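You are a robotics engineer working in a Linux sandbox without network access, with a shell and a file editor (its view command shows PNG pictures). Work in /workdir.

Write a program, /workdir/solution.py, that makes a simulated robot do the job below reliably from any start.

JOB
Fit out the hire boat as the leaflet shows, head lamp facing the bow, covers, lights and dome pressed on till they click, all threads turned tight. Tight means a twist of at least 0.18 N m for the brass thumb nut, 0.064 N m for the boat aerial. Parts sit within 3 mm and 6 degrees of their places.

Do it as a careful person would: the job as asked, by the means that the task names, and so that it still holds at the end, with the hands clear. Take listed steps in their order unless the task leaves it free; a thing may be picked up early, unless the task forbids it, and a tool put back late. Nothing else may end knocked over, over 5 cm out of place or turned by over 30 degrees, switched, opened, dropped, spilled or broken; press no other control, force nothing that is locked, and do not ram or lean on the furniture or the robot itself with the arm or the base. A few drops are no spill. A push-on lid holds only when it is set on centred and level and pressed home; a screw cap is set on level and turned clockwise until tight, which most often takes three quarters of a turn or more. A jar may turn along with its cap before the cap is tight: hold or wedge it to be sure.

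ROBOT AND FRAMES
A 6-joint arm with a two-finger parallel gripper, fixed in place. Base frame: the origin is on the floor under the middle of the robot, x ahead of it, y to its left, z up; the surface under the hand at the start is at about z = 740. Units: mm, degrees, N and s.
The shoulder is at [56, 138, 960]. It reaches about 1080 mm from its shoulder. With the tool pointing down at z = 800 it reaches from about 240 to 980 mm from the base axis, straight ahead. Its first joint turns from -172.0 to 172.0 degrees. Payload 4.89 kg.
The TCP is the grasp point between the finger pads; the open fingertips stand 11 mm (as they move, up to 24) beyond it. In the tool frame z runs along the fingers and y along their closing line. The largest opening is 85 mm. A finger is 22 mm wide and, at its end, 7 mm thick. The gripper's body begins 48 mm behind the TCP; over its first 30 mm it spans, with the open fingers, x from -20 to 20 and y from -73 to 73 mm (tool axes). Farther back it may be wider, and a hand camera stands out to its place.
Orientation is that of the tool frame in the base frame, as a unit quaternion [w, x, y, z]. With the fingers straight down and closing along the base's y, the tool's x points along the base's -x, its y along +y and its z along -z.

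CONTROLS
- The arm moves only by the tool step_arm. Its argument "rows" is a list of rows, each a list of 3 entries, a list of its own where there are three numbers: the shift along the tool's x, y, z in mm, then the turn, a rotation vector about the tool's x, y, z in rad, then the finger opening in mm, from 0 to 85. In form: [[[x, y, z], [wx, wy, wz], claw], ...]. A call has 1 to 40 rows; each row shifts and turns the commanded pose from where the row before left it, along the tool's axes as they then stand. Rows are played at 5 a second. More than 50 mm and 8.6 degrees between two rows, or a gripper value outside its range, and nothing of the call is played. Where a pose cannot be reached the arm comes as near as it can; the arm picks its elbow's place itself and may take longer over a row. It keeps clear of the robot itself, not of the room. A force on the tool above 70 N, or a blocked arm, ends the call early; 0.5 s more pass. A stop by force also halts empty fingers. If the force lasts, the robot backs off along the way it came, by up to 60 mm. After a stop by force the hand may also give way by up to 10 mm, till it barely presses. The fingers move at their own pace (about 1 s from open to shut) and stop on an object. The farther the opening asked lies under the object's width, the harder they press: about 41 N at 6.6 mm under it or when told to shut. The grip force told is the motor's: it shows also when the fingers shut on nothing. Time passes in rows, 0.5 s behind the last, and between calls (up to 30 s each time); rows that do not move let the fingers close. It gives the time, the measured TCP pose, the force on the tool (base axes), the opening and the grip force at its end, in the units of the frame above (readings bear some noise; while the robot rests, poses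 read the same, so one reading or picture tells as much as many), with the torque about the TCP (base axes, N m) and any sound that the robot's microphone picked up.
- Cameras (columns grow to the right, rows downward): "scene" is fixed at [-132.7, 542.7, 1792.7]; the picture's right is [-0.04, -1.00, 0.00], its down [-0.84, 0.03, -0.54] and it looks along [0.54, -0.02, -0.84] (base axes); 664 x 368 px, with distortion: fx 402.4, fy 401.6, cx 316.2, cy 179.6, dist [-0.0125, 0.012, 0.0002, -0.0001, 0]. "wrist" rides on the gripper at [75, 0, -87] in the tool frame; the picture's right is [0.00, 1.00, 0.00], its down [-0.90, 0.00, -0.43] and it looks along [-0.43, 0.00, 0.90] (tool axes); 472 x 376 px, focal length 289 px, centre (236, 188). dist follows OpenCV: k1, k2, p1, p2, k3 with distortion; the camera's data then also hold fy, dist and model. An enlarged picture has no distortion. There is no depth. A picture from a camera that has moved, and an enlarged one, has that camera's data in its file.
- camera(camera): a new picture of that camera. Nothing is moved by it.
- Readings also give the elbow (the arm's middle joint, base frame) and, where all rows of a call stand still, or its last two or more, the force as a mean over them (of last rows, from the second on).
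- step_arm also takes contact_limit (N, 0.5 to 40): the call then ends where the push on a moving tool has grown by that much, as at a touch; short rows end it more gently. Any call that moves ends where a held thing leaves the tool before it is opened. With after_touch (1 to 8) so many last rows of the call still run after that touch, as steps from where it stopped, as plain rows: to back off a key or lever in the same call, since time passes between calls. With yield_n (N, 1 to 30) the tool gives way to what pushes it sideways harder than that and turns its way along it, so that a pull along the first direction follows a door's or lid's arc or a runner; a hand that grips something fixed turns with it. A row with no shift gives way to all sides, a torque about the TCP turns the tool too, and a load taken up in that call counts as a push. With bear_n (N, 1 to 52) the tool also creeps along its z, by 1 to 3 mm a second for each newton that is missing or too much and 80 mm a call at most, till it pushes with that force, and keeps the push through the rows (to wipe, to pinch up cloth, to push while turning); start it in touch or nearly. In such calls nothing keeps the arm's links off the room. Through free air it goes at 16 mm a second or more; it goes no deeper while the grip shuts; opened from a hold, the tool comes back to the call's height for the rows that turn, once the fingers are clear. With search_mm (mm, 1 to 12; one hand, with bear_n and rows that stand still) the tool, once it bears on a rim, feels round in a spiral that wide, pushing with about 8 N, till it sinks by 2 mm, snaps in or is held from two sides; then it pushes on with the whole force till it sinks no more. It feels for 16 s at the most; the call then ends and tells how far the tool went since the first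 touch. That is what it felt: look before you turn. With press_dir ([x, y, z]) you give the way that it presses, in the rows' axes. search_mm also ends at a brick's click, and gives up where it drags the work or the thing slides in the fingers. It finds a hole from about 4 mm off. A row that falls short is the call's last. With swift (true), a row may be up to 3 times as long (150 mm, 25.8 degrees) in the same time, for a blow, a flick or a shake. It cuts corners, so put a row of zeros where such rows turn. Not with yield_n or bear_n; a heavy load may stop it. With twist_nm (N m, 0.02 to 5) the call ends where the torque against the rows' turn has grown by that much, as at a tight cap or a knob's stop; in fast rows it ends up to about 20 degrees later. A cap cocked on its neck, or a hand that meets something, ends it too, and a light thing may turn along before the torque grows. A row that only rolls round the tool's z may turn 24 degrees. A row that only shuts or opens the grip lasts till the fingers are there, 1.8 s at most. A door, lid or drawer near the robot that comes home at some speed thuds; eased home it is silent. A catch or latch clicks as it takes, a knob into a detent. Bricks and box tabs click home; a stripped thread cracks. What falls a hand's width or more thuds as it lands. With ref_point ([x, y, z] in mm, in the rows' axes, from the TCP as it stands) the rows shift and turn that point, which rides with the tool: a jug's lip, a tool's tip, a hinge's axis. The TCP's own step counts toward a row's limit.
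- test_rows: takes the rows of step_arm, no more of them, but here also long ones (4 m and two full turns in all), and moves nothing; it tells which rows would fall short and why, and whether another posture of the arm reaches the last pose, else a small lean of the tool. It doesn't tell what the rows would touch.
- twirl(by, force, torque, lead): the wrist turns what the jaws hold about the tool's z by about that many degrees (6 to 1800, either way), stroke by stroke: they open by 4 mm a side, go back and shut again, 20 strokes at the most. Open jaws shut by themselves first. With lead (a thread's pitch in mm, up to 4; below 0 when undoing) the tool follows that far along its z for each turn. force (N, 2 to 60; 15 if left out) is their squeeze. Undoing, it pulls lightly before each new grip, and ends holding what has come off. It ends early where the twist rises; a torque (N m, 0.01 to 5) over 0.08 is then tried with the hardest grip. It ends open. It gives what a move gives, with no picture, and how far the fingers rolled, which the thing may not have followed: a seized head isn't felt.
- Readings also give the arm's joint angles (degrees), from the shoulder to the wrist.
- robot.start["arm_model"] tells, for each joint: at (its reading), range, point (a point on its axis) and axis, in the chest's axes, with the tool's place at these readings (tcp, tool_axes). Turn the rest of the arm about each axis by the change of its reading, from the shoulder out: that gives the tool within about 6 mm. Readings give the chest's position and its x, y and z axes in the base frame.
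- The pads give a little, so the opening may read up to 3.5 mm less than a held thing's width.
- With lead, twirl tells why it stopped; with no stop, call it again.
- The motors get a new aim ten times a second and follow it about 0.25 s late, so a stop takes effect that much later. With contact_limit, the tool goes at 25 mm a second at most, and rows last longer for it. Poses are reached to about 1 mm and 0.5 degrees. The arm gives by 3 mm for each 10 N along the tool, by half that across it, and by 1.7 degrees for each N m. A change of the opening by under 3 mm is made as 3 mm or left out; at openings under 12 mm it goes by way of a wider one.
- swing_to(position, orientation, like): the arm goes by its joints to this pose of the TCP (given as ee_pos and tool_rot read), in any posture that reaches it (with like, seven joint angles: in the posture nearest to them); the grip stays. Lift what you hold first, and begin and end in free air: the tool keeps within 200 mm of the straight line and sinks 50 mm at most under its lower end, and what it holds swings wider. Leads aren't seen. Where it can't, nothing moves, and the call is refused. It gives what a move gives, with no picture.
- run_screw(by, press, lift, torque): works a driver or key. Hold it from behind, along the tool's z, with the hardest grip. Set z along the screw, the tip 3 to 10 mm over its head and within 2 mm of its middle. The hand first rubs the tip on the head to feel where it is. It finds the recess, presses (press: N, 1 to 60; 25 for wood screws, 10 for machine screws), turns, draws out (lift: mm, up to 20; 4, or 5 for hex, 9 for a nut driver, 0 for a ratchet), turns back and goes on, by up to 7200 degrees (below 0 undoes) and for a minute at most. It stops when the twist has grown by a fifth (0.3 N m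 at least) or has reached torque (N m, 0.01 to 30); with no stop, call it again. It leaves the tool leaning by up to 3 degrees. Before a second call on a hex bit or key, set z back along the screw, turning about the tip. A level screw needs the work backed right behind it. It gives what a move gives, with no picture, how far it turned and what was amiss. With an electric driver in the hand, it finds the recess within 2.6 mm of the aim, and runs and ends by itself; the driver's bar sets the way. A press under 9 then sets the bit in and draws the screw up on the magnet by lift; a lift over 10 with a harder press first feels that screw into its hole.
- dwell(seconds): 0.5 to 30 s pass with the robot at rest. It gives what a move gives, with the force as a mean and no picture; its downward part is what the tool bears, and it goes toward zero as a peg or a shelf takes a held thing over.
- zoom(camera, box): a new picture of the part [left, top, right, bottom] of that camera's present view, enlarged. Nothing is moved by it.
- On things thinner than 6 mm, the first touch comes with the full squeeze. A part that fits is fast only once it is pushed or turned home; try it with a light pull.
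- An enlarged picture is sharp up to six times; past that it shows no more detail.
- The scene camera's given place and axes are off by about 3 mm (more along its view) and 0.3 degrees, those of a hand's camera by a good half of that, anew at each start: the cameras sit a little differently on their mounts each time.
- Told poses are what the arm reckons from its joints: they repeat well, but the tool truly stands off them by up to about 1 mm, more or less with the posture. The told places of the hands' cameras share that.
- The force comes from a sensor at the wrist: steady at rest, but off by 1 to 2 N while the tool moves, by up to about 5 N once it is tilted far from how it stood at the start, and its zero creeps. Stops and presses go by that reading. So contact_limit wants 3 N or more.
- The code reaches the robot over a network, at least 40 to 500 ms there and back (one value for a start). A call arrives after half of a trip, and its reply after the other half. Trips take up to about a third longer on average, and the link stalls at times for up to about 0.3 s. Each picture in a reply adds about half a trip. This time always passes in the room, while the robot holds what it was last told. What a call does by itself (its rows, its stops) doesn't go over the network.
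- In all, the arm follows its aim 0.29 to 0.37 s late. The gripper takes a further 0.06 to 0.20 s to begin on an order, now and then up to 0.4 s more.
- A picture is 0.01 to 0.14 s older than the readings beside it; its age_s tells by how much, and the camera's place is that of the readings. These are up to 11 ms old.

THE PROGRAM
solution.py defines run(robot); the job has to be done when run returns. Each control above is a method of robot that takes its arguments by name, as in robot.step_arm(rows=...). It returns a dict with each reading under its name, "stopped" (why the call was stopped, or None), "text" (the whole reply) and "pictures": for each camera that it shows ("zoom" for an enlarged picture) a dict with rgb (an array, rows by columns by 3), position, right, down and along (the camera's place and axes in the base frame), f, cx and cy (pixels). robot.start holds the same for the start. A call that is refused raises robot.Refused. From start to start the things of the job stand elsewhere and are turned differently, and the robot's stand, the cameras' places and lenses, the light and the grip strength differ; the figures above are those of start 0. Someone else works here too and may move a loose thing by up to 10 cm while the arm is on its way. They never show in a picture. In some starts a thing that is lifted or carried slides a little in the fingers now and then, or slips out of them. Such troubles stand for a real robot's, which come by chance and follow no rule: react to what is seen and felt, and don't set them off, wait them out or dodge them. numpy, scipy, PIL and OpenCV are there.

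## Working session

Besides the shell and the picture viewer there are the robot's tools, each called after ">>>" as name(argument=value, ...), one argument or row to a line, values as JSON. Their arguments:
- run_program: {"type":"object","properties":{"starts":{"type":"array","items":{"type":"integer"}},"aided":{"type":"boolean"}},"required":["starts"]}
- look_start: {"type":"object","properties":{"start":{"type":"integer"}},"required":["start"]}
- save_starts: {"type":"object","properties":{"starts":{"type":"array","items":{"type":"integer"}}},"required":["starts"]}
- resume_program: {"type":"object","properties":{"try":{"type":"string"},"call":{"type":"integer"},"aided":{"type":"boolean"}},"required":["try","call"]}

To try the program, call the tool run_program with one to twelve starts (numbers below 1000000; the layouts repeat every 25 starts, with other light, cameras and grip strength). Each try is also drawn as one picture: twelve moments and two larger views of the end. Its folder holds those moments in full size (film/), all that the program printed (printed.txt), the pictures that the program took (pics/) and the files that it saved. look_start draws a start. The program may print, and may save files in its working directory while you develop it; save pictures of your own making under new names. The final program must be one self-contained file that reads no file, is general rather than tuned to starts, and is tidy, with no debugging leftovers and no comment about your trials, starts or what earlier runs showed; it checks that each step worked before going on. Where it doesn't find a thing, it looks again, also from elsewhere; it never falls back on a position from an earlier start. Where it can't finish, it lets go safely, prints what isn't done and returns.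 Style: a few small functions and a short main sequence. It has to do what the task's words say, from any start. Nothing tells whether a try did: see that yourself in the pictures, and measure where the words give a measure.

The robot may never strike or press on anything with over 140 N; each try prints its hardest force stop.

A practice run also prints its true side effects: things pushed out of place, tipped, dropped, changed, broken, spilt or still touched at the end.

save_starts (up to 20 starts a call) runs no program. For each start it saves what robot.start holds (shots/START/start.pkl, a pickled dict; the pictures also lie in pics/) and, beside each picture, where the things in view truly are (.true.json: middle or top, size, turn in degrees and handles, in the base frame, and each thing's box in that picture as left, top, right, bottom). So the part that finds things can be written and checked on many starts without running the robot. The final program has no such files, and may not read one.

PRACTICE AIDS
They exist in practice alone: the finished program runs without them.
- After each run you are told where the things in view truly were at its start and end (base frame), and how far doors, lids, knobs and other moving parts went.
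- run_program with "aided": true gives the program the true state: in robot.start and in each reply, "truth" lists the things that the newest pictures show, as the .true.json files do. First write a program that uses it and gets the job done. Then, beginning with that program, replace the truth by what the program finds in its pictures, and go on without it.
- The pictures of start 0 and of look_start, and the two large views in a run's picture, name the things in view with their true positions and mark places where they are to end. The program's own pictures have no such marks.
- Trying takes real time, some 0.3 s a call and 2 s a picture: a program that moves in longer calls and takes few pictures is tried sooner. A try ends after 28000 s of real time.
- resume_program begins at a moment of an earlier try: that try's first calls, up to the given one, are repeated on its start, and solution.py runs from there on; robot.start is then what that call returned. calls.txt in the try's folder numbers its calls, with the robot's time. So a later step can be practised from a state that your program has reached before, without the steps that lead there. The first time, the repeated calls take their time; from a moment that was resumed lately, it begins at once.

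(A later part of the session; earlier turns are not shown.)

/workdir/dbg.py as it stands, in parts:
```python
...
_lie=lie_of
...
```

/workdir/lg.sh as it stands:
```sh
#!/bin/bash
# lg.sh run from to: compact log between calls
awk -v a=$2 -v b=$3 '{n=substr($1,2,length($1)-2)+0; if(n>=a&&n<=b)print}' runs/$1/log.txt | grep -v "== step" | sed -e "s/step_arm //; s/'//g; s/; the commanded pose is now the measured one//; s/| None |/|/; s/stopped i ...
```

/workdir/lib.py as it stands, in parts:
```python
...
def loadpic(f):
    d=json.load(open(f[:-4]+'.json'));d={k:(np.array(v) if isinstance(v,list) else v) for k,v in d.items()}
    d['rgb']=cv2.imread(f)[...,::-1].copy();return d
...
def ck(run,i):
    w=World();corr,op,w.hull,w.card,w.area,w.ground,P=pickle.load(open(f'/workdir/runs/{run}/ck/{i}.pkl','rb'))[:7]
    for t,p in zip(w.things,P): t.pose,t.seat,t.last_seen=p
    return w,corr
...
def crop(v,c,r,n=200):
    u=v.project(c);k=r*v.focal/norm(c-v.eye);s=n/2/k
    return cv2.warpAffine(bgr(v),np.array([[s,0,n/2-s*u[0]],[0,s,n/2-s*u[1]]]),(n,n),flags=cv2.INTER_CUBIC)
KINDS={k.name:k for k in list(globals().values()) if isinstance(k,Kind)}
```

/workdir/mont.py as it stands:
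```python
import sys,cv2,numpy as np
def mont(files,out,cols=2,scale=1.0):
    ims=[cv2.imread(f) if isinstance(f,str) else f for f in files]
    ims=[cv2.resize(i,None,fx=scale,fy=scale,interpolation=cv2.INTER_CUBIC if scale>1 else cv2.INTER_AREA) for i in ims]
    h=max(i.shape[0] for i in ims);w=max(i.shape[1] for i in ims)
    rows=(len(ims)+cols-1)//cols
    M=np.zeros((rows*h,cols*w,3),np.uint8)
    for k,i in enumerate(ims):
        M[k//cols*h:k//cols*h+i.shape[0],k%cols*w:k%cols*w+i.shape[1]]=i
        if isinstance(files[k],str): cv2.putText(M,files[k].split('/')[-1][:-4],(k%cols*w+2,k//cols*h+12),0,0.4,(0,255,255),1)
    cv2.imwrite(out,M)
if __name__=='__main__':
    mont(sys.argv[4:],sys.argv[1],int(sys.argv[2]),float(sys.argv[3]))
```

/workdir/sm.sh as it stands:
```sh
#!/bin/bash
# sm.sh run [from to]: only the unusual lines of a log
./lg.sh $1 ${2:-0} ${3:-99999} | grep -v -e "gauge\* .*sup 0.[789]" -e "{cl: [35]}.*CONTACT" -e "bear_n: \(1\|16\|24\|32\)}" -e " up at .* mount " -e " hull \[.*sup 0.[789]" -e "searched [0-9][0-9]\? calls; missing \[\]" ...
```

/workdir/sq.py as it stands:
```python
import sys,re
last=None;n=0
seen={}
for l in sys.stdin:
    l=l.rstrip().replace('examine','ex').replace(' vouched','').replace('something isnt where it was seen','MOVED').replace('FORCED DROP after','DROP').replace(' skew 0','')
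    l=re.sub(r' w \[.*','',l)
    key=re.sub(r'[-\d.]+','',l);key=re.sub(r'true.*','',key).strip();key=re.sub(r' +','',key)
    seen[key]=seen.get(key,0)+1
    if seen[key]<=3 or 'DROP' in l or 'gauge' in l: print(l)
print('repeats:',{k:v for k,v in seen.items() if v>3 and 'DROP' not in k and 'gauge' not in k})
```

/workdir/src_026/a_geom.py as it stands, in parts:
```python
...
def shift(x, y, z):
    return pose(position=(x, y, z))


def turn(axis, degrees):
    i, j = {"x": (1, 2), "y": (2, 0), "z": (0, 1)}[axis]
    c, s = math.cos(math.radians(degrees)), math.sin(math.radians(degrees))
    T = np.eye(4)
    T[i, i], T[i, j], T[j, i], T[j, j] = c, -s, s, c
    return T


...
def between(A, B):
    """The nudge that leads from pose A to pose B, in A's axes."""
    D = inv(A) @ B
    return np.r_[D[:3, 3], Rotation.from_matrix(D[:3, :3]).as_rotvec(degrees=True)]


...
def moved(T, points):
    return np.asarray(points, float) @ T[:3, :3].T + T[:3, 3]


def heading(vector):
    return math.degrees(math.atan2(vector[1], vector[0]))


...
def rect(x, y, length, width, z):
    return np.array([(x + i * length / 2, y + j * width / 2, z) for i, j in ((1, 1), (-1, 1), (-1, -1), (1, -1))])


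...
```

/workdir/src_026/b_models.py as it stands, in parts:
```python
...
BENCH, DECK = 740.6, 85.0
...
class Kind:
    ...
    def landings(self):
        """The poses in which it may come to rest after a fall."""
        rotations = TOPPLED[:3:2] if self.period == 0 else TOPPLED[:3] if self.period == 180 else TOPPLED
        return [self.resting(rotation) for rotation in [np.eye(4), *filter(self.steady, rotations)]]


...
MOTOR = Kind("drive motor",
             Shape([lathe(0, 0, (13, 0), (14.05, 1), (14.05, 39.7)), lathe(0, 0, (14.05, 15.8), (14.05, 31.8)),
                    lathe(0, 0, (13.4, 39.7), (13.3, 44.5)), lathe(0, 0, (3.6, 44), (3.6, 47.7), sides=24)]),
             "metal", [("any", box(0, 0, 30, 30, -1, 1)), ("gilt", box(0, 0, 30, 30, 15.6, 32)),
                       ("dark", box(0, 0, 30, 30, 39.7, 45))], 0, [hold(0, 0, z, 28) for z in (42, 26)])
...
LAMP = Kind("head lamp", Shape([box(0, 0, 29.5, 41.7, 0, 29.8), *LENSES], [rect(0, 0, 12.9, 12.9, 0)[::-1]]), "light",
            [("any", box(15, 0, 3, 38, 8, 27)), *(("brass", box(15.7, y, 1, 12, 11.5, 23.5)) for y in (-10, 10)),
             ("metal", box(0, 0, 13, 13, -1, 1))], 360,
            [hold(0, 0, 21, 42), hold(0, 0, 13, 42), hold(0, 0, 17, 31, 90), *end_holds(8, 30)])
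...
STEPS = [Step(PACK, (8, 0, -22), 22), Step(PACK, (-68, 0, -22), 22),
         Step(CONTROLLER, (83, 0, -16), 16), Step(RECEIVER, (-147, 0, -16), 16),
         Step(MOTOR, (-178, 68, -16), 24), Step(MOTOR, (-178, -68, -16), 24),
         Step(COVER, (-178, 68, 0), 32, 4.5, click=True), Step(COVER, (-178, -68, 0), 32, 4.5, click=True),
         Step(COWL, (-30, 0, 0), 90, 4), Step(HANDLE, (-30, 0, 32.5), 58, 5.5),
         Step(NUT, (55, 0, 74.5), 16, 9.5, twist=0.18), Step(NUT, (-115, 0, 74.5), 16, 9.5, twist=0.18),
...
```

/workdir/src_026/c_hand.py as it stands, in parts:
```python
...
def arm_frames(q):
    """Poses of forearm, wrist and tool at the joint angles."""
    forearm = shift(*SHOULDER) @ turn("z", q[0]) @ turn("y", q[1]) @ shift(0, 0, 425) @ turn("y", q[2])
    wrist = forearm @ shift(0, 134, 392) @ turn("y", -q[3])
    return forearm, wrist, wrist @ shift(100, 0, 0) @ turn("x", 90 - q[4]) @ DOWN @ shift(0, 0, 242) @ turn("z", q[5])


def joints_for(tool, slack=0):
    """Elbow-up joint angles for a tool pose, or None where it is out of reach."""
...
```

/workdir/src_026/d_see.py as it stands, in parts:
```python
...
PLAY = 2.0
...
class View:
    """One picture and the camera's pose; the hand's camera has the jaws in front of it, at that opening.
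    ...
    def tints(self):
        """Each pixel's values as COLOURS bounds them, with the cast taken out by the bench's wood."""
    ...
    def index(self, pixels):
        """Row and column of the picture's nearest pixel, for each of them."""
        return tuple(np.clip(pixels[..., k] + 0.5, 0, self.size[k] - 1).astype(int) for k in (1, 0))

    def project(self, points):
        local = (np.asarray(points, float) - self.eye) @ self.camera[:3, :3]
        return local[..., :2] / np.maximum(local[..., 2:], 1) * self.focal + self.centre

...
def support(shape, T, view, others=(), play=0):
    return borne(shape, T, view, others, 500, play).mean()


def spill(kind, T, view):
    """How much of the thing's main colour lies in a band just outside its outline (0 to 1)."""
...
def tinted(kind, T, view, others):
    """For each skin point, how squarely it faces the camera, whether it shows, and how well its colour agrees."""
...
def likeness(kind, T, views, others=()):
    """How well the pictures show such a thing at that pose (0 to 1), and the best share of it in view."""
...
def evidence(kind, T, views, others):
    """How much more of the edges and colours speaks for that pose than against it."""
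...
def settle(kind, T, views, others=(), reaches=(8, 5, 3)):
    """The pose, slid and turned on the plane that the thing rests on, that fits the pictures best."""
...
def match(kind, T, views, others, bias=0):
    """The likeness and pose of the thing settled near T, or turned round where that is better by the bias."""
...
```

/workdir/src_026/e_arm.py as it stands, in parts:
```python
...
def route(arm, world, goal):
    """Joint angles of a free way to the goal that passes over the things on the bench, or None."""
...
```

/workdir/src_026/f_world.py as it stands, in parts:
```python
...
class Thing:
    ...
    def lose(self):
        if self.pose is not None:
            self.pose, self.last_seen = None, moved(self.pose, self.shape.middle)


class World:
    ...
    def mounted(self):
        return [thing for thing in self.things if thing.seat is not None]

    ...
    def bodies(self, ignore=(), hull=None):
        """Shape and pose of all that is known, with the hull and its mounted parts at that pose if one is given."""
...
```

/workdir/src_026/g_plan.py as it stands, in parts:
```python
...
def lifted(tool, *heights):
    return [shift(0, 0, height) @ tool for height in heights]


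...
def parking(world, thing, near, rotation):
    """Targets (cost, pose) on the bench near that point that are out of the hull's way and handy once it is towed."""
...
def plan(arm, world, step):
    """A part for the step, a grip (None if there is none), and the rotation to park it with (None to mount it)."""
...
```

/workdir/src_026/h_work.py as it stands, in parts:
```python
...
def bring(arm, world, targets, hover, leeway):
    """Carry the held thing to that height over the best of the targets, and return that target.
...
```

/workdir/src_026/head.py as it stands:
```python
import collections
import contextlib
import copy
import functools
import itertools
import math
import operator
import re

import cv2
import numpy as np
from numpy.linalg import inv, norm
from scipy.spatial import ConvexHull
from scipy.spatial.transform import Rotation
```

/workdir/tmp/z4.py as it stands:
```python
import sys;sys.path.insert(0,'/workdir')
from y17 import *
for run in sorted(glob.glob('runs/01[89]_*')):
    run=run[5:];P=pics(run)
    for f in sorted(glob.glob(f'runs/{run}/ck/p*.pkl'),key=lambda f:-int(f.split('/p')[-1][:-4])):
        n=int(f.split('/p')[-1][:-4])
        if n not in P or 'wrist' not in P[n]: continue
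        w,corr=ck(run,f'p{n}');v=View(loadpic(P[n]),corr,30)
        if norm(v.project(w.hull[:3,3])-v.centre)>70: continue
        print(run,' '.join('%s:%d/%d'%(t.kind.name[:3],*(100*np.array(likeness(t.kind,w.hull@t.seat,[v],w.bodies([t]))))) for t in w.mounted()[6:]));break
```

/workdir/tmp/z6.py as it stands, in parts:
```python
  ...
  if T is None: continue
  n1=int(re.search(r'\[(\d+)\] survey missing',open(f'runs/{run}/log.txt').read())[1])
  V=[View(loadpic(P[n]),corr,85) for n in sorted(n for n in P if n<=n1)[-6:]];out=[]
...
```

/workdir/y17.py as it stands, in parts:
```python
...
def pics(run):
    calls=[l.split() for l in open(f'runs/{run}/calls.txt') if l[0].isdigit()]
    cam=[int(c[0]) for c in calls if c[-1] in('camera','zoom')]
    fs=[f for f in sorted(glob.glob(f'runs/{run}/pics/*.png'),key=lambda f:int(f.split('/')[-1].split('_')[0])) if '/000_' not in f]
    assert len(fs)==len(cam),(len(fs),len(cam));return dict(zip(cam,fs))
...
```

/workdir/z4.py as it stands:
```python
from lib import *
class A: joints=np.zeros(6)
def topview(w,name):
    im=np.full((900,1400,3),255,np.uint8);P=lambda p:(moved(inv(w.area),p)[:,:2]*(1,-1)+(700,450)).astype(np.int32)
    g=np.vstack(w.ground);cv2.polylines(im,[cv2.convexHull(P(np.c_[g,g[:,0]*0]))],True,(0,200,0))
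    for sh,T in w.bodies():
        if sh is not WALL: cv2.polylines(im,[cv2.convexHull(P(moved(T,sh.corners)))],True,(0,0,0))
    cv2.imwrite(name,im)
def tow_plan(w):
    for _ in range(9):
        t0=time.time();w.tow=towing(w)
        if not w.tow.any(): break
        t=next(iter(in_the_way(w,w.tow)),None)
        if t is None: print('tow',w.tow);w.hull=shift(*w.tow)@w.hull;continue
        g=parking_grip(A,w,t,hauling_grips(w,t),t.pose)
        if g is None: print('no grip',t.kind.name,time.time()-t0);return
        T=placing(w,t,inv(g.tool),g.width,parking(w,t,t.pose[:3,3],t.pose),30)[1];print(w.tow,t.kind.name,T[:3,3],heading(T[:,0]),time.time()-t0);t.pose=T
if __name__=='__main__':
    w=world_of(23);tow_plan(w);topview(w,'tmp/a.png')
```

```bash
cd /workdir && cat > z5.py <<'E'
from z4 import *
import lib
run,p=sys.argv[1:3]
w,corr=ck(run,p);st=STEPS[len(w.mounted())]
t,g,rot=plan(A,w,st);T=t.pose;print(moved(inv(w.area),T[:3,3]));topview(w,'tmp/a.png')
tool=lifted(T@g.entry,60)[0];t.lose()
class B: joints=joints_for(tool,3);width=g.width;opening=0;held=t;hold=g;in_hand=inv(g.tool);load=lambda s:[(t.shape,inv(g.tool))]
B.tool=tool
def trav(arm,world,tool):
    for q in route(arm,world,joints_for(tool,2)): print(moved(inv(w.area)@arm_frames(q)[2]@arm.in_hand,t.shape.middle).round())
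lib.travel=trav
bring(B(),w,parking(w,t,t.last_seen,rot),30,45)
E
python3 z5.py 026_start41 p874; python3 y19.py 2>&1 | head -3; cat y19.py
```

```text
[ 304.46 -207.95   11.6 ]
[ 317. -208.   69.]
[ 316. -208.   67.]
[ 315. -208.   65.]
[ 314. -208.   63.]
[ 312. -207.   61.]
[ 311. -207.   59.]
[ 311. -207.   58.]
[ 310. -207.   56.]
[ 309. -207.   55.]
[ 309. -207.   54.]
[ 308. -206.   52.]
[ 308. -206.   51.]
[ 308. -206.   50.]
[ 308. -206.   49.]
[ 308. -206.   48.]
[ 308. -206.   48.]
[ 308. -206.   47.]
[ 309. -206.   46.]
[ 309. -206.   46.]
[ 310. -206.   45.]
[ 311. -206.   45.]
[ 312. -206.   45.]
[ 313. -206.   45.]
[ 314. -207.   44.]
[ 315. -207.   44.]
[ 316. -207.   44.]
[ 317. -208.   44.]
[ 319. -208.   45.]
Traceback (most recent call last):
  File "/workdir/y19.py", line 3, in <module>
    run=sys.argv[1];t0,t1=map(float,sys.argv[2:4]);P=pics(run)
# y19.py run t0 t1 : montage of the program's pictures between two robot times
from y17 import *
run=sys.argv[1];t0,t1=map(float,sys.argv[2:4]);P=pics(run)
calls={int(l.split()[0]):l.split() for l in open(f'runs/{run}/calls.txt') if l[0].isdigit()}
ims=[]
for n,f in P.items():
    if t0<=float(calls[n][1])<=t1:
        im=cv2.resize(cv2.imread(f),(283,226));cv2.putText(im,f'{n} {calls[n][1]}s',(3,14),0,.5,(0,255,255),1);ims.append(im)
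ims=ims[:30];print(len(ims));ims+=[ims[0]*0]*(-len(ims)%5)
cv2.imwrite('tmp/a.png',np.vstack([np.hstack(ims[k:k+5]) for k in range(0,len(ims),5)]))
```

View /workdir/runs/026_start41/film.png

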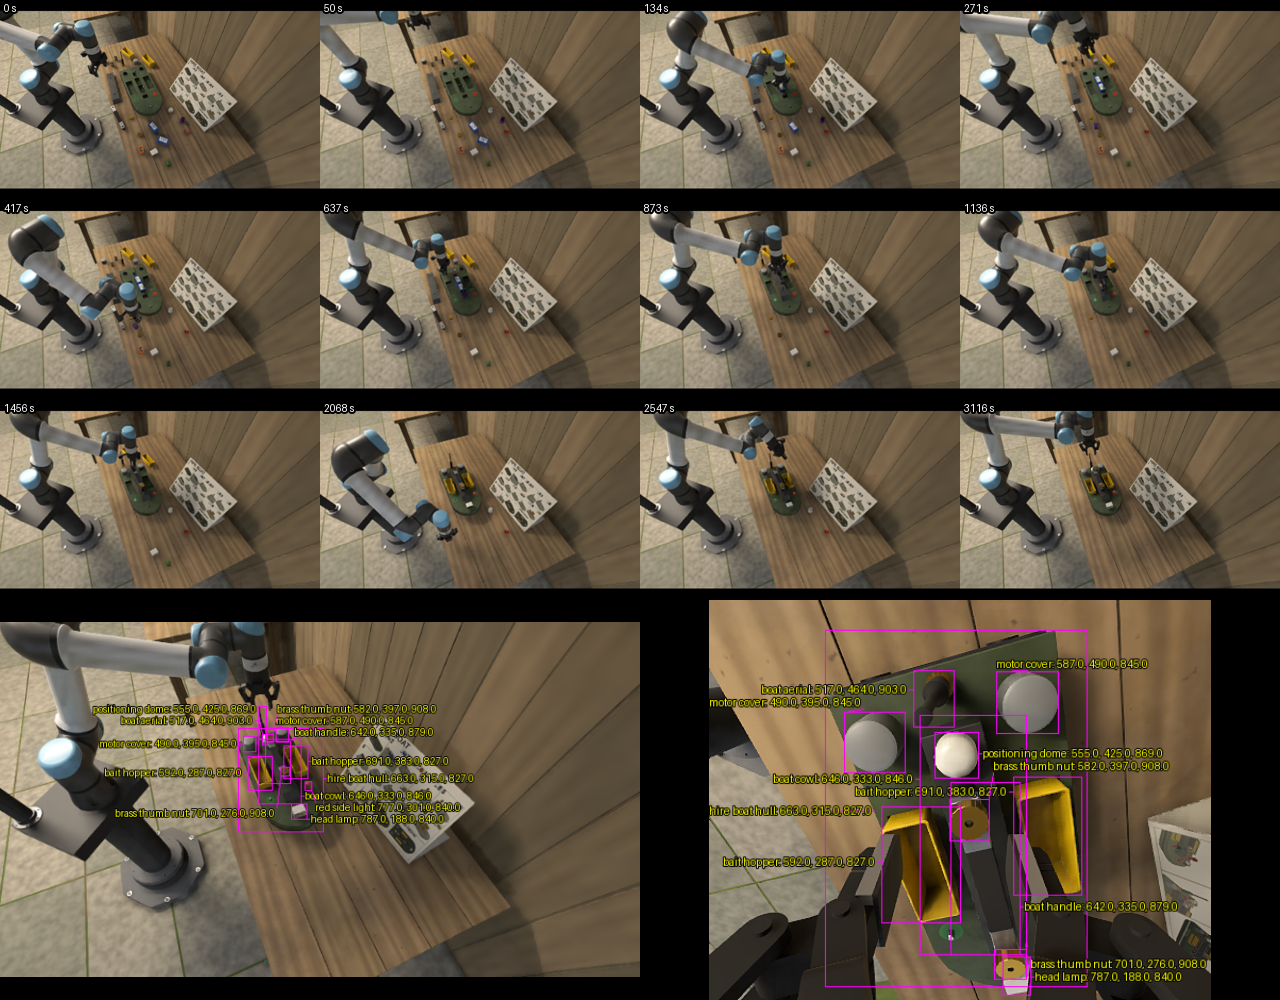

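```bash
cd /workdir && grep -h LANDED runs/*/log.txt | sed 's/\[[0-9]*\] LANDED //' | awk '{k=$1; if($2!="from")k=k"_"$2; for(i=1;i<=NF;i++){if($i=="h")h=$(i+1); if($i=="dist")d=$(i+1)}; a[k]=a[k]" "h":"d} END{for(k in a)print k,a[k]}' | sort | cut -c1-420; echo; grep -c "left the tool" runs/0{18,19,20,26}_*/log.txt 2>/dev/null | tr '\n' ' ' | sed 's/runs\///g; s/\/log.txt//g'; echo; grep -h "on the floor" -r runs/*/printed.txt | head
```

```text
aerial  314:98
cowl  148:15 244:71 226:100 231:151 213:34
dome  248:27 83:60 223:85 289:20
drive_motor  197:44 240:140 235:133 176:37 240:200 238:174 239:122 242:203 242:167 240:45 176:39 245:206 221:59
green_light  235:154 234:73 83:104 237:136
handle  247:109 234:23 238:35 234:10 242:95
head_lamp  218:94 223:96
hopper  249:32 248:90 257:80 234:39 254:148 249:13 248:81
motor_cover  221:8 223:396 221:609 221:132 136:133 221:498 223:139 222:335
power_pack  236:119 194:21 238:69 231:76 237:15 255:66 238:38 235:4 246:182 238:17 236:48 218:49 236:133 182:5 249:35
radio_receiver  209:3 235:220 210:30 212:87 211:63 232:134 243:322 189:30
red_light  221:52 240:113 232:60
speed_controller  231:115 229:29 231:191 231:146 231:26 233:8 238:41
thumb_nut  228:189 219:36 216:21 153:0 216:37 173:1 228:149 224:48 226:49

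018_start75:0 018_start76:0 018_start77:0 018_start78:0 018_start79:0 018_start80:3 018_start81:0 018_start82:0 018_start83:1 018_start84:0 018_start85:0 018_start86:0 019_start101:0 019_start102:4 019_start103:0 019_start105:0 019_start106:1 019_start107:0 019_start109:0 019_start111:0 019_start75:0 019_start79:0 019_start83:5 019_start85:3 026_start123:0 026_start148:1 026_start173:0 026_start37:0 026_start38:0 026_start40:0 026_start41:4 026_start42:5 026_start45:1 026_start46:5 026_start47:0 026_start70:0 
```

```bash
cd /workdir && for s in 123 173 45 70 37 38; do echo "--- $s"; ./sm.sh 026_start$s | python3 sq.py | grep -v -e "aside" -e "examine .* off [012] n[34] like 0.[5-9]" | cut -c1-125; done | head -120
```

```text
--- 123
[31] survey missing []
[34] towing [-148. -73. 0.] [cowl]
[65] ex cowl up off 1 n4 like 0.55 true d1 tilt0
[68] towing [-148. -73. 0.] []
[75] towed [-149.9 70.1 0. 0. 0. -0.4]
[91] !! pick the fingers did not close on it
[109] ex power pack up off 0 n4 like 0.89 true d1 tilt0
[139] power pack up at [1118. 18. 741.] haul tilt 30 w 36 cost 17.0
[170] ex power pack up off 0 n4 like 0.86 true d1 tilt0
[287] hull [-0.3 -0.7 0.8 -0. 0.1 0.1] sup 0.68
[323] {bear_n: 10, search_mm: 3.5} dz=0.7 w 27.9 | went: [-0.9, -0.1, -0.2]
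[344] gauge* [-0.3 -0. -0.9 0. 1.4 0. ] sup 0.69 w 45.1
[348] hull [-0.9 -0.7 0.8 -0. 0.1 0.2] sup 0.68
[392] {bear_n: 10} dz=1.7 w 45.5 |
[466] thumb nut up at [954. 210. 741.] haul tilt 15 w 29.3 cost 3
[498] ex thumb nut up off 1 n4 like 0.86 true d1 tilt0
[525] twirl {by: 1080, torque: 0.27} dz=4.7 w 44.0 | fingers rolled: 1070.0 / strokes: 7
[526] twirl {by: 1080, torque: 0.27} dz=2.4 w 44.0 | fingers rolled: 900.0 / strokes: 6
[527] twirl {by: 1080, torque: 0.27} dz=2.6 w 44.4 | TWIST | fingers rolled: 199.0 / strokes: 4
[528] twirl {by: 1080, torque: 0.27} dz=2.7 w 44.4 | TWIST | fingers rolled: 0.0 / strokes: 2
[536] thumb nut up at [1044. 70. 741.] haul tilt 15 w 29.3 cost 9
[567] ex thumb nut up off 1 n4 like 0.84 true d1 tilt0
[594] twirl {by: 1080, torque: 0.27} dz=5.8 w 44.9 | fingers rolled: 1030.0 / strokes: 7
[596] twirl {by: 1080, torque: 0.27} dz=4.2 w 45.1 | TWIST | fingers rolled: 250.0 / strokes: 4
[619] gauge [ 0.3 0. -1.1 0. -0. 0. ] sup 0.69 w 7.9
[694] {bear_n: 10, search_mm: 3.5} dz=-1.4 w 2.9 | row 5: SANK | went: [0.6, 1.2, -24.7]
[696] {cl: 5} dz=-1.2 w 2.9 |
[708] !! confirm MOVED
[724] ex head lamp up off 1 n3 like 0.84
[735] gauge [-1. -0.1 -0.1 0. 0. -0. ] sup 0.90 w 42.0
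[735] lamp kept 0.83
[758] green light x at [1085. 120. 752.] haul tilt 120 w 23 cost 46.5 skew -75
[790] ex green light x off 14 n4 like 0.76
[793] green light x at [742. 149. 752.] right tilt 60 w 23 cost 9.0
[825] ex green light up off 1 n4 like 0.73
[861] red light x at [863. 358. 752.] haul tilt 90 w 23 cost 6.0
[892] ex red light x off 2 n4 like 0.74 true d0 tilt90
[895] red light x at [700. 243. 752.] right tilt 60 w 23 cost 9.0
[926] ex red light up off 0 n4 like 0.70 true d1 tilt0
[951] {bear_n: 10, search_mm: 3.5} dz=6.4 w 22.4 | row 5: SANK | went: [0.6, 0.7, -2.7]
[994] end
repeats: {'[]twirl{by:,torque:}dz=w|fingersrolled:/strokes:': 5, '[]twirl{by:,torque:}dz=w|TWIST|fingersrolled:/strokes:': 5}
--- 173
[31] survey missing []
[34] towing [-148. -73. 0.] [cowl]
[65] ex cowl up off 0 n4 like 0.57 true d1 tilt0
[68] towing [-148. -73. 0.] []
[75] towed [-148.8 68.4 0. 0. 0. 0.1]
[114] power pack up at [1118. 18. 741.] haul tilt 30 w 36 cost 17.0
[145] ex power pack up off 1 n4 like 0.89 true d1 tilt0
[258] hull [ 0.1 -0.2 0.6 0.1 0. -0.1] sup 0.63
[262] hull [ 0.1 0.1 0.1 -0. 0. 0. ] sup 0.60
[320] hull [-0.9 -0.2 0.7 0. 0.1 0.1] sup 0.67
[327] {bear_n: 10} dz=6.3 w 45.8 |
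[330] {bear_n: 10, search_mm: 3.5} dz=2.5 w 45.8 | went: [0.4, 1.1, -4.3]
[366] {bear_n: 10} dz=1.5 w 45.5 |
[438] {bear_n: 10, search_mm: 3.5} dz=-0.7 w 24.1 | went: [1.4, -0.2, -1.7]
[448] thumb nut up at [954. 210. 741.] haul tilt 15 w 29.3 cost 3
[480] ex thumb nut up off 1 n4 like 0.84 true d1 tilt0
[507] twirl {by: 1080, torque: 0.27} dz=2.9 w 44.1 | fingers rolled: 1040.0 / strokes: 7
[508] twirl {by: 1080, torque: 0.27} dz=0.6 w 44.1 | fingers rolled: 900.0 / strokes: 6
[509] twirl {by: 1080, torque: 0.27} dz=0.1 w 44.1 | TWIST | fingers rolled: 229.0 / strokes: 4
[510] twirl {by: 1080, torque: 0.27} dz=0.1 w 44.1 | TWIST | fingers rolled: 0.0 / strokes: 2
[518] thumb nut up at [1043. 70. 741.] haul tilt 15 w 29.3 cost 6
[549] ex thumb nut up off 0 n4 like 0.85 true d1 tilt0
[576] twirl {by: 1080, torque: 0.27} dz=6.1 w 44.8 | fingers rolled: 1030.0 / strokes: 7
[578] twirl {by: 1080, torque: 0.27} dz=4.5 w 45.1 | TWIST | fingers rolled: 261.0 / strokes: 4
[635] gauge [ 0.1 -0.1 0.4 -0.5 1.3 -0. ] sup 0.92 w 2.8
[642] {cl: 5} dz=-0.7 w 2.8 |
[680] {bear_n: 10, search_mm: 3.5} dz=-1.3 w 2.8 | row 5: SANK | went: [1.1, 0.6, -25.0]
[701] gauge [-1. -0. 0.1 -0. 0. 0. ] sup 0.95 w 42.0
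[701] lamp kept 0.06
[706] gauge [ 0.3 0.1 0.1 -0. -1.5 0. ] sup 0.86 w 42.0
[724] green light x at [1085. 120. 752.] haul tilt 120 w 23 cost 46.5 skew -75
[756] ex green light x off 8 n4 like 0.74
[759] green light x at [718. 121. 752.] right tilt 60 w 23 cost 9.0
[773] gauge [ 0.9 -0. -1.1 -0. -0. -0. ] sup 0.97 w 22.8
[791] ex green light up off 1 n4 like 0.76
[821] {bear_n: 10, search_mm: 3.5} dz=6.0 w 22.8 | went: [-2.3, 3.2, -2.9]
[834] red light x at [862. 358. 752.] haul tilt 90 w 23 cost 6.0
[865] ex red light x off 2 n4 like 0.78 true d1 tilt90
[868] overview [-0.6 -0.1 0.1] sup 0.67 3
[868] red light x at [700. 243. 752.] right tilt 60 w 23 cost 9.0
[899] ex red light up off 1 n4 like 0.73 true d1 tilt0
[902] overview [-0.2 0.2 -0.1] sup 0.67 3
[963] end
repeats: {'[]hull[]sup': 4, '[]twirl{by:,torque:}dz=w|fingersrolled:/strokes:': 5, '[]twirl{by:,torque:}dz=w|TWIST|fingersrol
--- 45
[31] survey missing []
[67] power pack up at [1044. 15. 741.] haul tilt 15 w 36 cost 19.0 skew 30
[79] {} w 0.0 | row 37: the held thing left the tool | heard: thud
[79] !! park SLIP
[97] ex power pack up off 10 n4 like 0.88 true d1 tilt0
[186] {bear_n: 10, search_mm: 3.5} dz=0.2 w 26.0 | went: [0.7, -0.5, 0.0]
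[206] !! pick the fingers did not close on it
[224] ex drive motor up off 2 n4 like 0.40 true d1 tilt0
[283] {bear_n: 10, search_mm: 3.5} dz=-0.2 w 27.9 | row 5: SANK | went: [0.9, 0.5, -20.6]
[347] {bear_n: 10} dz=3.2 w 45.6 |
[361] cowl up at [449. 262. 741.] drag
[394] ex cowl up off 1 n4 like 0.46 true d1 tilt0
[409] ex thumb nut up off 1 n4 like 0.89 true d1 tilt0
[503] twirl {by: 1080, torque: 0.27} dz=4.9 w 44.7 | fingers rolled: 1070.0 / strokes: 7
[504] twirl {by: 1080, torque: 0.27} dz=2.2 w 44.7 | fingers rolled: 900.0 / strokes: 6
[505] twirl {by: 1080, torque: 0.27} dz=2.0 w 45.1 | TWIST | fingers rolled: 207.0 / strokes: 4
[506] twirl {by: 1080, torque: 0.27} dz=2.1 w 44.1 | TWIST | fingers rolled: 0.0 / strokes: 2
[538] twirl {by: 1080, torque: 0.27} dz=5.5 w 44.1 | fingers rolled: 1030.0 / strokes: 7
[540] twirl {by: 1080, torque: 0.27} dz=5.5 w 44.1 | TWIST | fingers rolled: 253.0 / strokes: 4
[571] {bear_n: 10, search_mm: 3.5} dz=11.6 w 7.1 | went: [-1.5, -0.4, -0.3]
[574] {bear_n: 10, search_mm: 3.5} dz=11.0 w 7.1 | went: [0.2, -1.5, -0.4]
[582] gauge [-1.6 0.1 -0.1 -0. -0. -0. ] sup 0.74 w 7.1
[623] gauge [ 0.8 -0. -0.3 -0.5 -0. -0. ] sup 0.86 w 2.7
[636] hull [ 0.1 -0.2 0.6 0. -0. 0.3] sup 0.65
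[660] gauge [ 0.1 -0.2 1. -0.3 -0. -0. ] sup 0.92 w 2.7
[668] {bear_n: 10, search_mm: 3.5} dz=-1.9 w 2.7 | row 5: SANK | went: [0.4, 0.3, -17.8]
[670] {cl: 5} dz=-1.9 w 2.7 |
[689] gauge [ 0.1 -0.2 -0.1 0. -1.8 -0. ] sup 0.87 w 42.0
[689] lamp flipped 0.92
[693] gauge [-0.2 0. -0.1 0. 3. -0. ] sup 0.94 w 42.0
[705] {bear_n: 10, search_mm: 3.5} dz=2.3 w 42.0 | row 5: SANK | went: [-1.6, -1.1, 0.2]
```

```bash
cd /workdir && for s in 123 70 38 41 47 37 42; do echo "--- $s"; grep -B1 -A4 "!! confirm" runs/026_start$s/log.txt | grep -v -e searched -e "== step" -e aside | sed 's/ clock.*//; s/ w \[.*//' | cut -c1-110; done
```

```text
--- 123
[704] head lamp up at [ 948. -125.  741.] mount tilt 0 w 42 cost 0.0 skew 0
[708]  !! confirm something isn't where it was seen
[724]   examine head lamp up off 1 n3 like 0.84  vouched
[724] head lamp up at [ 948. -125.  741.] mount tilt 0 w 42 cost 0.0 skew 0
[735]   gauge [-1.  -0.1 -0.1  0.   0.  -0. ] sup 0.90 w 42.0
--- 70
[773] head lamp up at [ 893. -154.  741.] mount tilt 0 w 42 cost 0.0 skew 0
[777]  !! confirm something isn't where it was seen
[793]   examine head lamp up off 1 n3 like 0.71  vouched
[793] head lamp up at [ 893. -153.  741.] mount tilt 0 w 42 cost 0.0 skew 0
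[804]   gauge [-1.3 -0.1  0.7 -0.  -0.  -0. ] sup 0.74 w 41.9
--- 38
[691] head lamp up at [922.  91. 741.] mount tilt 0 w 42 cost 0.0 skew 0
[695]  !! confirm something isn't where it was seen
[710]   examine head lamp x off 1 n3 like 0.88  vouched
[710] head lamp x at [937.  89. 756.] right tilt 60 w 42 cost 6.0 skew 0
--- 41
[701] head lamp up at [923. -67. 741.] mount tilt 0 w 42 cost 0.0 skew 0
[705]  !! confirm something isn't where it was seen
[721]   examine head lamp up off 0 n3 like 0.83  vouched
[721] head lamp up at [923. -67. 741.] mount tilt 0 w 42 cost 0.0 skew 0
[732]   lamp kept 0.07
--
[1233]  !! confirm something isn't where it was seen
[1250]   examine red light x off 4 n3 like 0.77 true d2 tilt90 vouched
[1250] red light x at [1063.  137.  752.] haul tilt 120 w 23 cost 9.0 skew 0
--- 47
[634] head lamp up at [892. -32. 741.] mount tilt 0 w 42 cost 0.0 skew 0
[638]  !! confirm something isn't where it was seen
[654]   examine head lamp up off 1 n3 like 0.75  vouched
[654] head lamp up at [892. -32. 741.] mount tilt 0 w 42 cost 0.0 skew 0
[665]   lamp kept 0.86
--- 37
[717]  !! confirm something isn't where it was seen
[736]   examine red light x off 1 n4 like 0.66 true d1 tilt90 vouched
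[736] red light x at [829. -76. 752.] haul tilt 90 w 23 cost 6.0 skew 0
--- 42
[963]  !! confirm something isn't where it was seen
[982]   examine green light x off 1 n4 like 0.80 true d2 tilt90 vouched
[982] green light x at [749.  19. 752.] right tilt 60 w 23 cost 9.0 skew 0
```

```bash
cd /workdir && for s in 38 42 46 70; do echo "--- $s"; ./sm.sh 026_start$s | python3 sq.py | grep -v -e "aside" -e "ex .* off [012] n[34] like 0.[5-9]" -e twirl -e "gauge \[.*sup 0.[789]" -e "hull \[" -e repeats -e "SANK" -e "cl: 5"| cut -c1-110; done | head -130
```

```text
--- 38
[31] survey missing []
[71] !! pick it lies otherwise than planned for
[74] power pack up at [1042. 135. 741.] haul tilt 15 w 36 cost 9.5 skew -15
[141] speed controller up at [1021. 221. 741.] haul tilt 30 w 36 cost 0.0
[212] radio receiver up at [1064. 2. 741.] haul tilt 30 w 26 cost 0.0
[403] {bear_n: 10} dz=6.1 w 45.1 |
[420] cowl up at [444. 373. 741.] drag
[605] gauge [-0.2 -0. 0.8 0. -0. 0. ] sup 0.63 w 8.1
[626] seated? True 8
[652] {bear_n: 10} dz=2.3 w 2.8 |
[695] !! confirm MOVED
[710] head lamp x at [937. 89. 756.] right tilt 60 w 42 cost 6.0
[721] lamp kept 0.01
[756] lamp kept 0.07
[776] {bear_n: 10, search_mm: 3.5} dz=12.2 w 42.0 | went: [-0.2, -2.5, 0.0]
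[779] {bear_n: 10, search_mm: 3.5} dz=12.1 w 42.0 | went: [-1.9, -1.4, 0.0]
[782] {bear_n: 10, search_mm: 3.5} dz=12.3 w 42.0 | went: [-2.0, -0.9, 0.0]
[808] {cl: 7} dz=-79.1 w 42.0 |
[827] head lamp x at [731. 142. 756.] right tilt 60 w 42 cost 6.0
[838] lamp kept 0.06
[898] green light x at [916. -0. 752.] right tilt 60 w 23 cost 9.0
[967] red light x at [859. 405. 752.] haul tilt 90 w 23 cost 21.0 skew 30
[1001] red light x at [739. 126. 752.] right tilt 60 w 23 cost 9.0
[1109] end
--- 42
[31] survey missing []
[49] {} w 0.0 | row 12: the held thing left the tool | heard: thud
[97] power pack y at [751. 369. 758.] haul tilt 90 w 70 cost 8.0
[131] power pack y at [664. 260. 758.] right tilt 60 w 70 cost 9.0
[207] {} w 0.0 | row 6: the held thing left the tool |
[207] !! pick SLIP
[298] {} w 0.0 | row 6: the held thing left the tool |
[298] !! pick SLIP
[353] drive motor x at [583. 546. 755.] haul tilt 90 w 28 cost 5.0
[388] drive motor x at [692. 275. 755.] right tilt 60 w 28 cost 6.0
[434] {} w 0.0 | row 5: the held thing left the tool |
[452] drive motor x at [673. 396. 755.] haul tilt 45 w 28 cost 24.0 skew 30
[462] !! pick the fingers did not close on it
[480] drive motor x at [665. 408. 755.] haul tilt 120 w 28 cost 23.0 skew -30
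[492] {} w 0.0 | row 14: the held thing left the tool | heard: thud
[492] !! park SLIP
[511] drive motor x at [692. 283. 755.] right tilt 60 w 28 cost 6.0
[576] {bear_n: 10, search_mm: 3.5} dz=-0.0 w 27.6 | went: [-0.3, -0.5, -0.5]
[597] gauge* [-0. -0.2 -0.3 0. 1.3 -0. ] sup 0.69 w 45.0
[647] {bear_n: 10} dz=4.5 w 45.0 |
[650] {bear_n: 10, search_mm: 3.5} dz=1.3 w 45.0 | went: [-0.1, 2.2, -3.5]
[668] !! pick it lies otherwise than planned for
[675] !! pick it lies otherwise than planned for
[840] gauge [ 0.3 0. -1. 0. -0. 0. ] sup 0.69 w 8.1
[881] {bear_n: 10, search_mm: 3.5} dz=-0.5 w 3.1 | went: [-3.0, -0.3, -0.6]
[891] overview [-1.6 -3.3 -0.5] sup 0.85 3
[938] lamp kept 0.85
[959] green light x at [771. 2. 752.] right tilt 60 w 23 cost 9.0
[963] !! confirm MOVED
[982] green light x at [749. 19. 752.] right tilt 60 w 23 cost 9.0
[1051] red light x at [498. 585. 752.] haul tilt 90 w 23 cost 43.5 skew -75
[1055] confirm [-0. -0.1 0.9 3.7 -0. 0. ] like 0.75
[1082] ex red light x off 3 n4 like 0.62 true d1 tilt90
[1085] red light x at [569. 503. 752.] right tilt 45 w 23 cost 13.0
[1194] end
--- 46
[31] survey missing []
[49] {} w 0.0 | row 6: the held thing left the tool | heard: thud
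[64] power pack y at [953. 205. 758.] right tilt 60 w 70 cost 9.0
[129] power pack up at [1063. 200. 741.] haul tilt 30 w 36 cost 2.0
[277] {bear_n: 10, search_mm: 3.5} dz=1.1 w 27.7 | went: [-0.2, -0.7, -0.2]
[323] overview [1. 3.7 0.1] sup 0.84 3
[345] {bear_n: 10} dz=2.3 w 45.9 |
[384] {bear_n: 10} dz=7.7 w 44.8 |
[400] overview [1.2 3.5 0.3] sup 0.82 3
[554] gauge [ 0.4 -0.1 -0.1 0. -0. 0. ] sup 0.57 w 8.1
[558] gauge [ 0.1 0.1 -0.4 0. -0. 0. ] sup 0.59 w 8.1
[623] {} w 0.0 | row 6: the held thing left the tool |
[623] !! pick SLIP
[650] {} w 0.0 | row 6: the held thing left the tool |
[650] !! pick SLIP
[711] lamp kept 0.07
[736] green light x at [806. 87. 752.] right tilt 60 w 23 cost 9.0
[740] confirm [-0. -0.2 1. 3. -0. 0. ] like 0.79
[802] red light x at [900. 366. 752.] haul tilt 90 w 23 cost 6.0
[836] red light x at [739. 124. 752.] right tilt 60 w 23 cost 9.0
[915] {} w 0.0 | row 24: the held thing left the tool | heard: thud
[934] dome top at [860. 125. 763.] right tilt 150 w 36 cost 8
[968] dome x at [743. 35. 759.] right tilt 60 w 36 cost 6.0
[1014] {} w 0.0 | row 8: the held thing left the tool | heard: thud
[1032] dome top at [746. 46. 763.] right tilt 150 w 36 cost 8
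[1066] dome x at [750. 36. 759.] right tilt 60 w 36 cost 6.0
[1142] end
--- 70
[31] survey missing [drive motor]
[46] ex drive motor NOT THERE [836.7 280.8 839.6] n4 like 0.16 true d547 tilt0
[64] ex drive motor NOT THERE [538.9 270.8 839.6] n4 like 0.11 true d311 tilt0
[76] ex drive motor NOT THERE [510.9 322. 839.6] n4 like 0.15 true d257 tilt0
[80] {} w 85.1 | out of reach, approached as far as the arm can: row 4 (row 4: the arm would meet the robots b
[133] ex drive motor up off 1 n4 like 0.41 true d1 tilt0
[145] ex drive motor up off 6 n4 like 0.40 true d1 tilt0
[145] searched 114 calls; missing []
[181] power pack up at [1043. 16. 741.] haul tilt 15 w 36 cost 19.0 skew 30
[192] gauge* [ 0.2 0.1 -0.5 0. 0. -0. ] sup 0.34 w 38.3
[197] !! pick it cant be made out in the fingers
[212] power pack up at [1057. 16. 741.] haul tilt 30 w 36 cost 0.0
[393] {bear_n: 10, search_mm: 3.5} dz=0.5 w 28.1 | went: [-0.6, -1.7, -0.4]
[448] !! pick the fingers did not close on it
[488] {bear_n: 10} dz=5.8 w 45.9 |
[491] {bear_n: 10, search_mm: 3.5} dz=2.3 w 45.9 | went: [-1.1, 2.5, -3.5]
[503] cowl up at [447. 264. 741.] drag
[536] ex cowl up off 3 n4 like 0.40 true d1 tilt0
[693] gauge [ 0.3 -0.1 0.6 0. -0. 0. ] sup 0.59 w 7.6
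[697] gauge [ 0.3 0. -0.4 0. -0. 0. ] sup 0.57 w 7.6
[777] !! confirm MOVED
[804] lamp kept 0.13
[826] green light x at [553. 119. 752.] right tilt 60 w 23 cost 9.0
[892] red light x at [1026. -86. 752.] haul tilt 105 w 23 cost 24.0 skew -30
[924] ex red light x off 6 n4 like 0.70 true d1 tilt90
[927] red light x at [703. 7. 752.] right tilt 60 w 23 cost 9.0
[1035] end
```

```bash
cd /workdir && for s in 123 148 45 70 41; do echo "--- $s"; grep -B3 -A4 "did not close" runs/026_start$s/log.txt | grep -e " at \[" -e "did not close" -e examine | sed 's/ clock.*//' | cut -c1-120; done; grep "robot's body" runs/026_start70/log.txt | cut -c1-250; cat > z6.py <<'E'
from y17 import *
ims=[]
for s,n in((123,708),(70,777),(38,695),(41,705),(47,638)):
    run=f'026_start{s}';P=pics(run);w,corr=ck(run,f'p{n-4}');t=w.things[15]
    row=[]
    for k in (n-1,n):
        if k not in P: row.append(np.zeros((200,200,3),np.uint8));continue
        v=View(loadpic(P[k]),corr,62);o=w.bodies([t])
        sc,T=match(t.kind,t.pose,[v],o,0.1)
        f,sh,ag=tinted(t.kind,T,v,o)
        print(s,k,P[k][-9:],'like',np.round(likeness(t.kind,t.pose,[v],o),2),'match',round(sc,2),between(t.pose,T).round(1),'sup %.2f col %.2f spill %.2f'%(support(t.kind.shape,T,v,o,PLAY),np.average(ag,weights=f**2*sh),spill(t.kind,T,v)), 'tint',np.median(v.tints[v.index(v.project(moved(T,rect(0,0,10,10,29.8))))],0))
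        row.append(crop(v,moved(T,t.shape.middle),45))
    ims.append(np.vstack(row))
cv2.imwrite('tmp/a.png',np.hstack(ims))
E
python3 z6.py
```

```text
--- 123
[81] power pack up at [824. 154. 741.] mount tilt 0 w 36 cost 3.0 skew 0
[91]  !! pick the fingers did not close on it w [0.0, 56.3, 56.3]
[109]   examine power pack up off 0 n4 like 0.89 true d1 tilt0 
[109] power pack up at [879.  74. 741.] mount tilt 0 w 36 cost 3.0 skew 0
--- 148
[142]   examine power pack up off 1 n4 like 0.85 true d1 tilt0 vouched
[145] power pack up at [757. -20. 741.] mount tilt 0 w 36 cost 3.0 skew 0
[155]  !! pick the fingers did not close on it w [0.0, 55.5, 55.5]
[174]   examine power pack up off 0 n4 like 0.86 true d1 tilt0 
[174] power pack up at [730.  19. 741.] mount tilt 0 w 36 cost 5.0 skew 0
--- 45
[196] drive motor up at [342. 497. 741.] mount tilt 0 w 28 cost 0 skew 0
[206]  !! pick the fingers did not close on it w [0.0, 48.1, 48.1]
[224]   examine drive motor up off 2 n4 like 0.40 true d1 tilt0 
[224] drive motor up at [309. 438. 741.] mount tilt 0 w 28 cost 0 skew 0
--- 70
[438] motor cover up at [434. 633. 741.] mount tilt 0 w 46 cost 0 skew 0
[448]  !! pick the fingers did not close on it w [0.0, 66.3, 66.3]
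[466]   examine motor cover up off 0 n4 like 0.66 true d1 tilt0 
[466] motor cover up at [363. 684. 741.] mount tilt 0 w 46 cost 0 skew 0
--- 41
[128]   examine speed controller up off 1 n4 like 0.79 true d1 tilt0 vouched
[131] speed controller up at [746.  47. 741.] mount tilt 0 w 36 cost 3.0 skew 0
[141]  !! pick the fingers did not close on it w [0.0, 55.6, 55.6]
[160]   examine speed controller up off 0 n4 like 0.82 true d1 tilt0 
[160] speed controller up at [783.  86. 741.] haul tilt 0 w 26 cost 2.0 skew 0
[80]     step_arm {}  F [0.2, 0.6, -0.7] M [-0.05, -0.01, -0.02] w 85.1 | None | out of reach, approached as far as the arm can: row 4 (row 4: the arm would meet the robot's body; short by 26.0 mm and 5.0 degrees)
123 707 wrist.png like [0.59 1.  ] match 0.85 [ -0.2  -0.3   0.    0.    0.  177.8] sup 0.98 col 0.98 spill 0.00 tint [ 0.02 -0.05  4.95]
123 708 _zoom.png like [0.57 1.  ] match 0.84 [ -0.3  -0.3   0.    0.    0.  178.2] sup 0.96 col 0.98 spill 0.00 tint [ 0.03 -0.07  5.  ]
70 776 wrist.png like [0.58 1.  ] match 0.71 [   1.1    0.6    0.    -0.    -0.  -179.4] sup 0.88 col 0.94 spill 0.01 tint [ 0.04 -0.07  5.12]
70 777 _zoom.png like [0.57 1.  ] match 0.73 [   1.2    0.6    0.    -0.    -0.  -179.1] sup 0.89 col 0.94 spill 0.01 tint [ 0.03 -0.09  5.28]
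38 694 wrist.png like [0.58 1.  ] match 0.85 [ -0.7   0.    0.    0.    0.  179.9] sup 0.98 col 0.98 spill 0.00 tint [ 0.04 -0.08  5.2 ]
38 695 _zoom.png like [0.59 1.  ] match 0.84 [ -0.5   0.1   0.    0.    0.  179.7] sup 0.96 col 1.00 spill 0.02 tint [ 0.04 -0.05  5.42]
41 704 wrist.png like [0.68 1.  ] match 0.86 [   0.1   -0.1    0.    -0.    -0.  -179.7] sup 0.98 col 0.98 spill 0.00 tint [ 0.03 -0.07  5.15]
41 705 _zoom.png like [0.6 1. ] match 0.82 [   0.    -0.1    0.    -0.    -0.  -179.8] sup 0.95 col 0.98 spill 0.00 tint [ 0.03 -0.06  5.37]
47 637 wrist.png like [0.64 1.  ] match 0.87 [ -0.5  -0.5   0.    0.    0.  179.6] sup 0.97 col 1.00 spill 0.00 tint [ 0.04 -0.08  5.43]
47 638 _zoom.png like [0.51 1.  ] match 0.8 [ -0.5  -0.5   0.    0.    0.  179.7] sup 0.96 col 1.00 spill 0.07 tint [ 0.04 -0.08  5.53]
```

View /workdir/tmp/a.png

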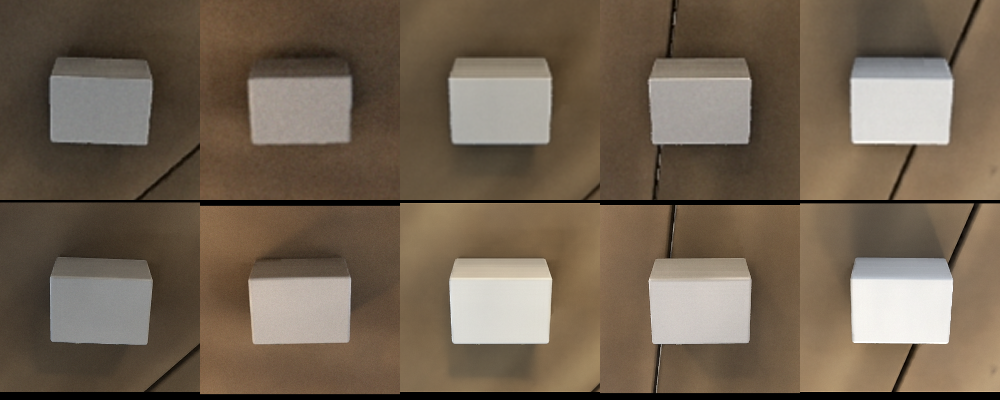

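```bash
cd /workdir && cat > z7.py <<'E'
from y17 import *
def load(f):
    name,vs,area,T=pickle.load(open(f,'rb'));return KINDS[name],[View(p,c,60) for p,c in vs],area,T
if __name__=='__main__':
  ims=[]
  for f in sorted(glob.glob('runs/026_start38/dat/*_lie.pkl')):
    k,vs,area,T=load(f)
    if k is not LAMP: continue
    mid=shift(*moved(T,k.shape.middle)[:2],area[2,3]);b=heading(T[:2,np.argmax(norm(T[:2,:3],axis=0))])
    print(f[-12:],[[round(evidence(k,settle(k,mid@turn('z',b+y)@r,vs,(),(6,3.5,2)),vs,())) for y in(0,90,180,270)] for r in k.landings()])
    ims.append(np.hstack([crop(v,moved(T,k.shape.middle),40,150) for v in vs]+[np.zeros((150,150,3),np.uint8)]*(4-len(vs))))
  ims2=[]
  for f in sorted(glob.glob('runs/026_start[47][05]/dat/*_lie.pkl')+glob.glob('runs/024_start48/dat/*_lie.pkl')):
    k,vs,area,T=load(f)
    if k is not MOTOR or T is None or T[2,3]>BENCH+5: continue
    out=[]
    for v in vs:
        fa,sh,ag=tinted(k,T,v,());wt=fa**2*sh
        out.append('sup %.2f col %.2f (%s) spill %.2f'%(support(k.shape,T,v,(),PLAY),np.average(ag,weights=wt),' '.join('%s %.2f'%(n[0],np.average(ag,weights=wt*(k.paint==n)+1e-9)) for n in('metal','gilt','dark')),spill(k,T,v)))
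    print(f[5:],*out,sep='\n   ')
    ims2.append(np.hstack([crop(v,moved(T,k.shape.middle),40,150) for v in vs]+[np.zeros((150,150,3),np.uint8)]*(4-len(vs))))
  n=max(len(ims),len(ims2));z=ims[0]*0
  cv2.imwrite('tmp/a.png',np.hstack([np.vstack(a+[z]*(n-len(a))) for a in(ims,ims2)]))
E
python3 z7.py
```

```text
0710_lie.pkl [[-75, 481, -66, 440], [-37, 500, -80, 543], [-15, 54, -1, -30], [-108, 436, -158, 394], [-268, 276, -238, 238], [-30, 60, -25, -52]]
0742_lie.pkl [[669, -114, 600, -98], [623, -67, 652, -73], [86, 46, 22, 20], [607, -184, 562, -133], [343, -332, 290, -323], [57, 49, 47, 9]]
0824_lie.pkl [[-58, 661, -90, 576], [-46, 620, -35, 674], [39, 37, 43, -66], [-140, 597, -131, 536], [-291, 343, -310, 293], [68, 23, 26, -13]]
0859_lie.pkl [[-100, 585, -32, 734], [-43, 594, -44, 571], [42, 50, 74, 137], [-145, 549, -103, 629], [-311, 269, -294, 301], [81, 52, 43, 112]]
024_start48/dat/0090_lie.pkl
   sup 0.81 col 0.50 (m 0.20 g 0.03 d 0.95) spill 0.01
   sup 0.88 col 0.20 (m 0.36 g 0.01 d 0.19) spill 0.05
   sup 0.78 col 0.61 (m 0.22 g 0.49 d 0.94) spill 0.04
   sup 0.79 col 0.62 (m 0.25 g 0.61 d 0.87) spill 0.00
026_start45/dat/0224_lie.pkl
   sup 0.89 col 0.45 (m 0.14 g 0.02 d 0.91) spill 0.04
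   sup 0.89 col 0.44 (m 0.14 g 0.01 d 0.88) spill 0.07
   sup 0.87 col 0.47 (m 0.20 g 0.03 d 0.92) spill 0.09
   sup 0.86 col 0.56 (m 0.25 g 0.32 d 0.91) spill 0.00
026_start70/dat/0133_lie.pkl
   sup 0.85 col 0.68 (m 0.29 g 0.08 d 0.94) spill 0.01
   sup 0.88 col 0.22 (m 0.28 g 0.07 d 0.26) spill 0.01
   sup 0.82 col 0.45 (m 0.12 g 0.08 d 0.91) spill 0.01
   sup 0.80 col 0.62 (m 0.26 g 0.56 d 0.89) spill 0.00
026_start70/dat/0145_lie.pkl
   sup 0.84 col 0.50 (m 0.23 g 0.05 d 0.95) spill 0.04
   sup 0.88 col 0.42 (m 0.22 g 0.02 d 0.77) spill 0.03
   sup 0.82 col 0.48 (m 0.21 g 0.04 d 0.90) spill 0.30
   sup 0.81 col 0.69 (m 0.40 g 0.68 d 0.89) spill 0.00
```

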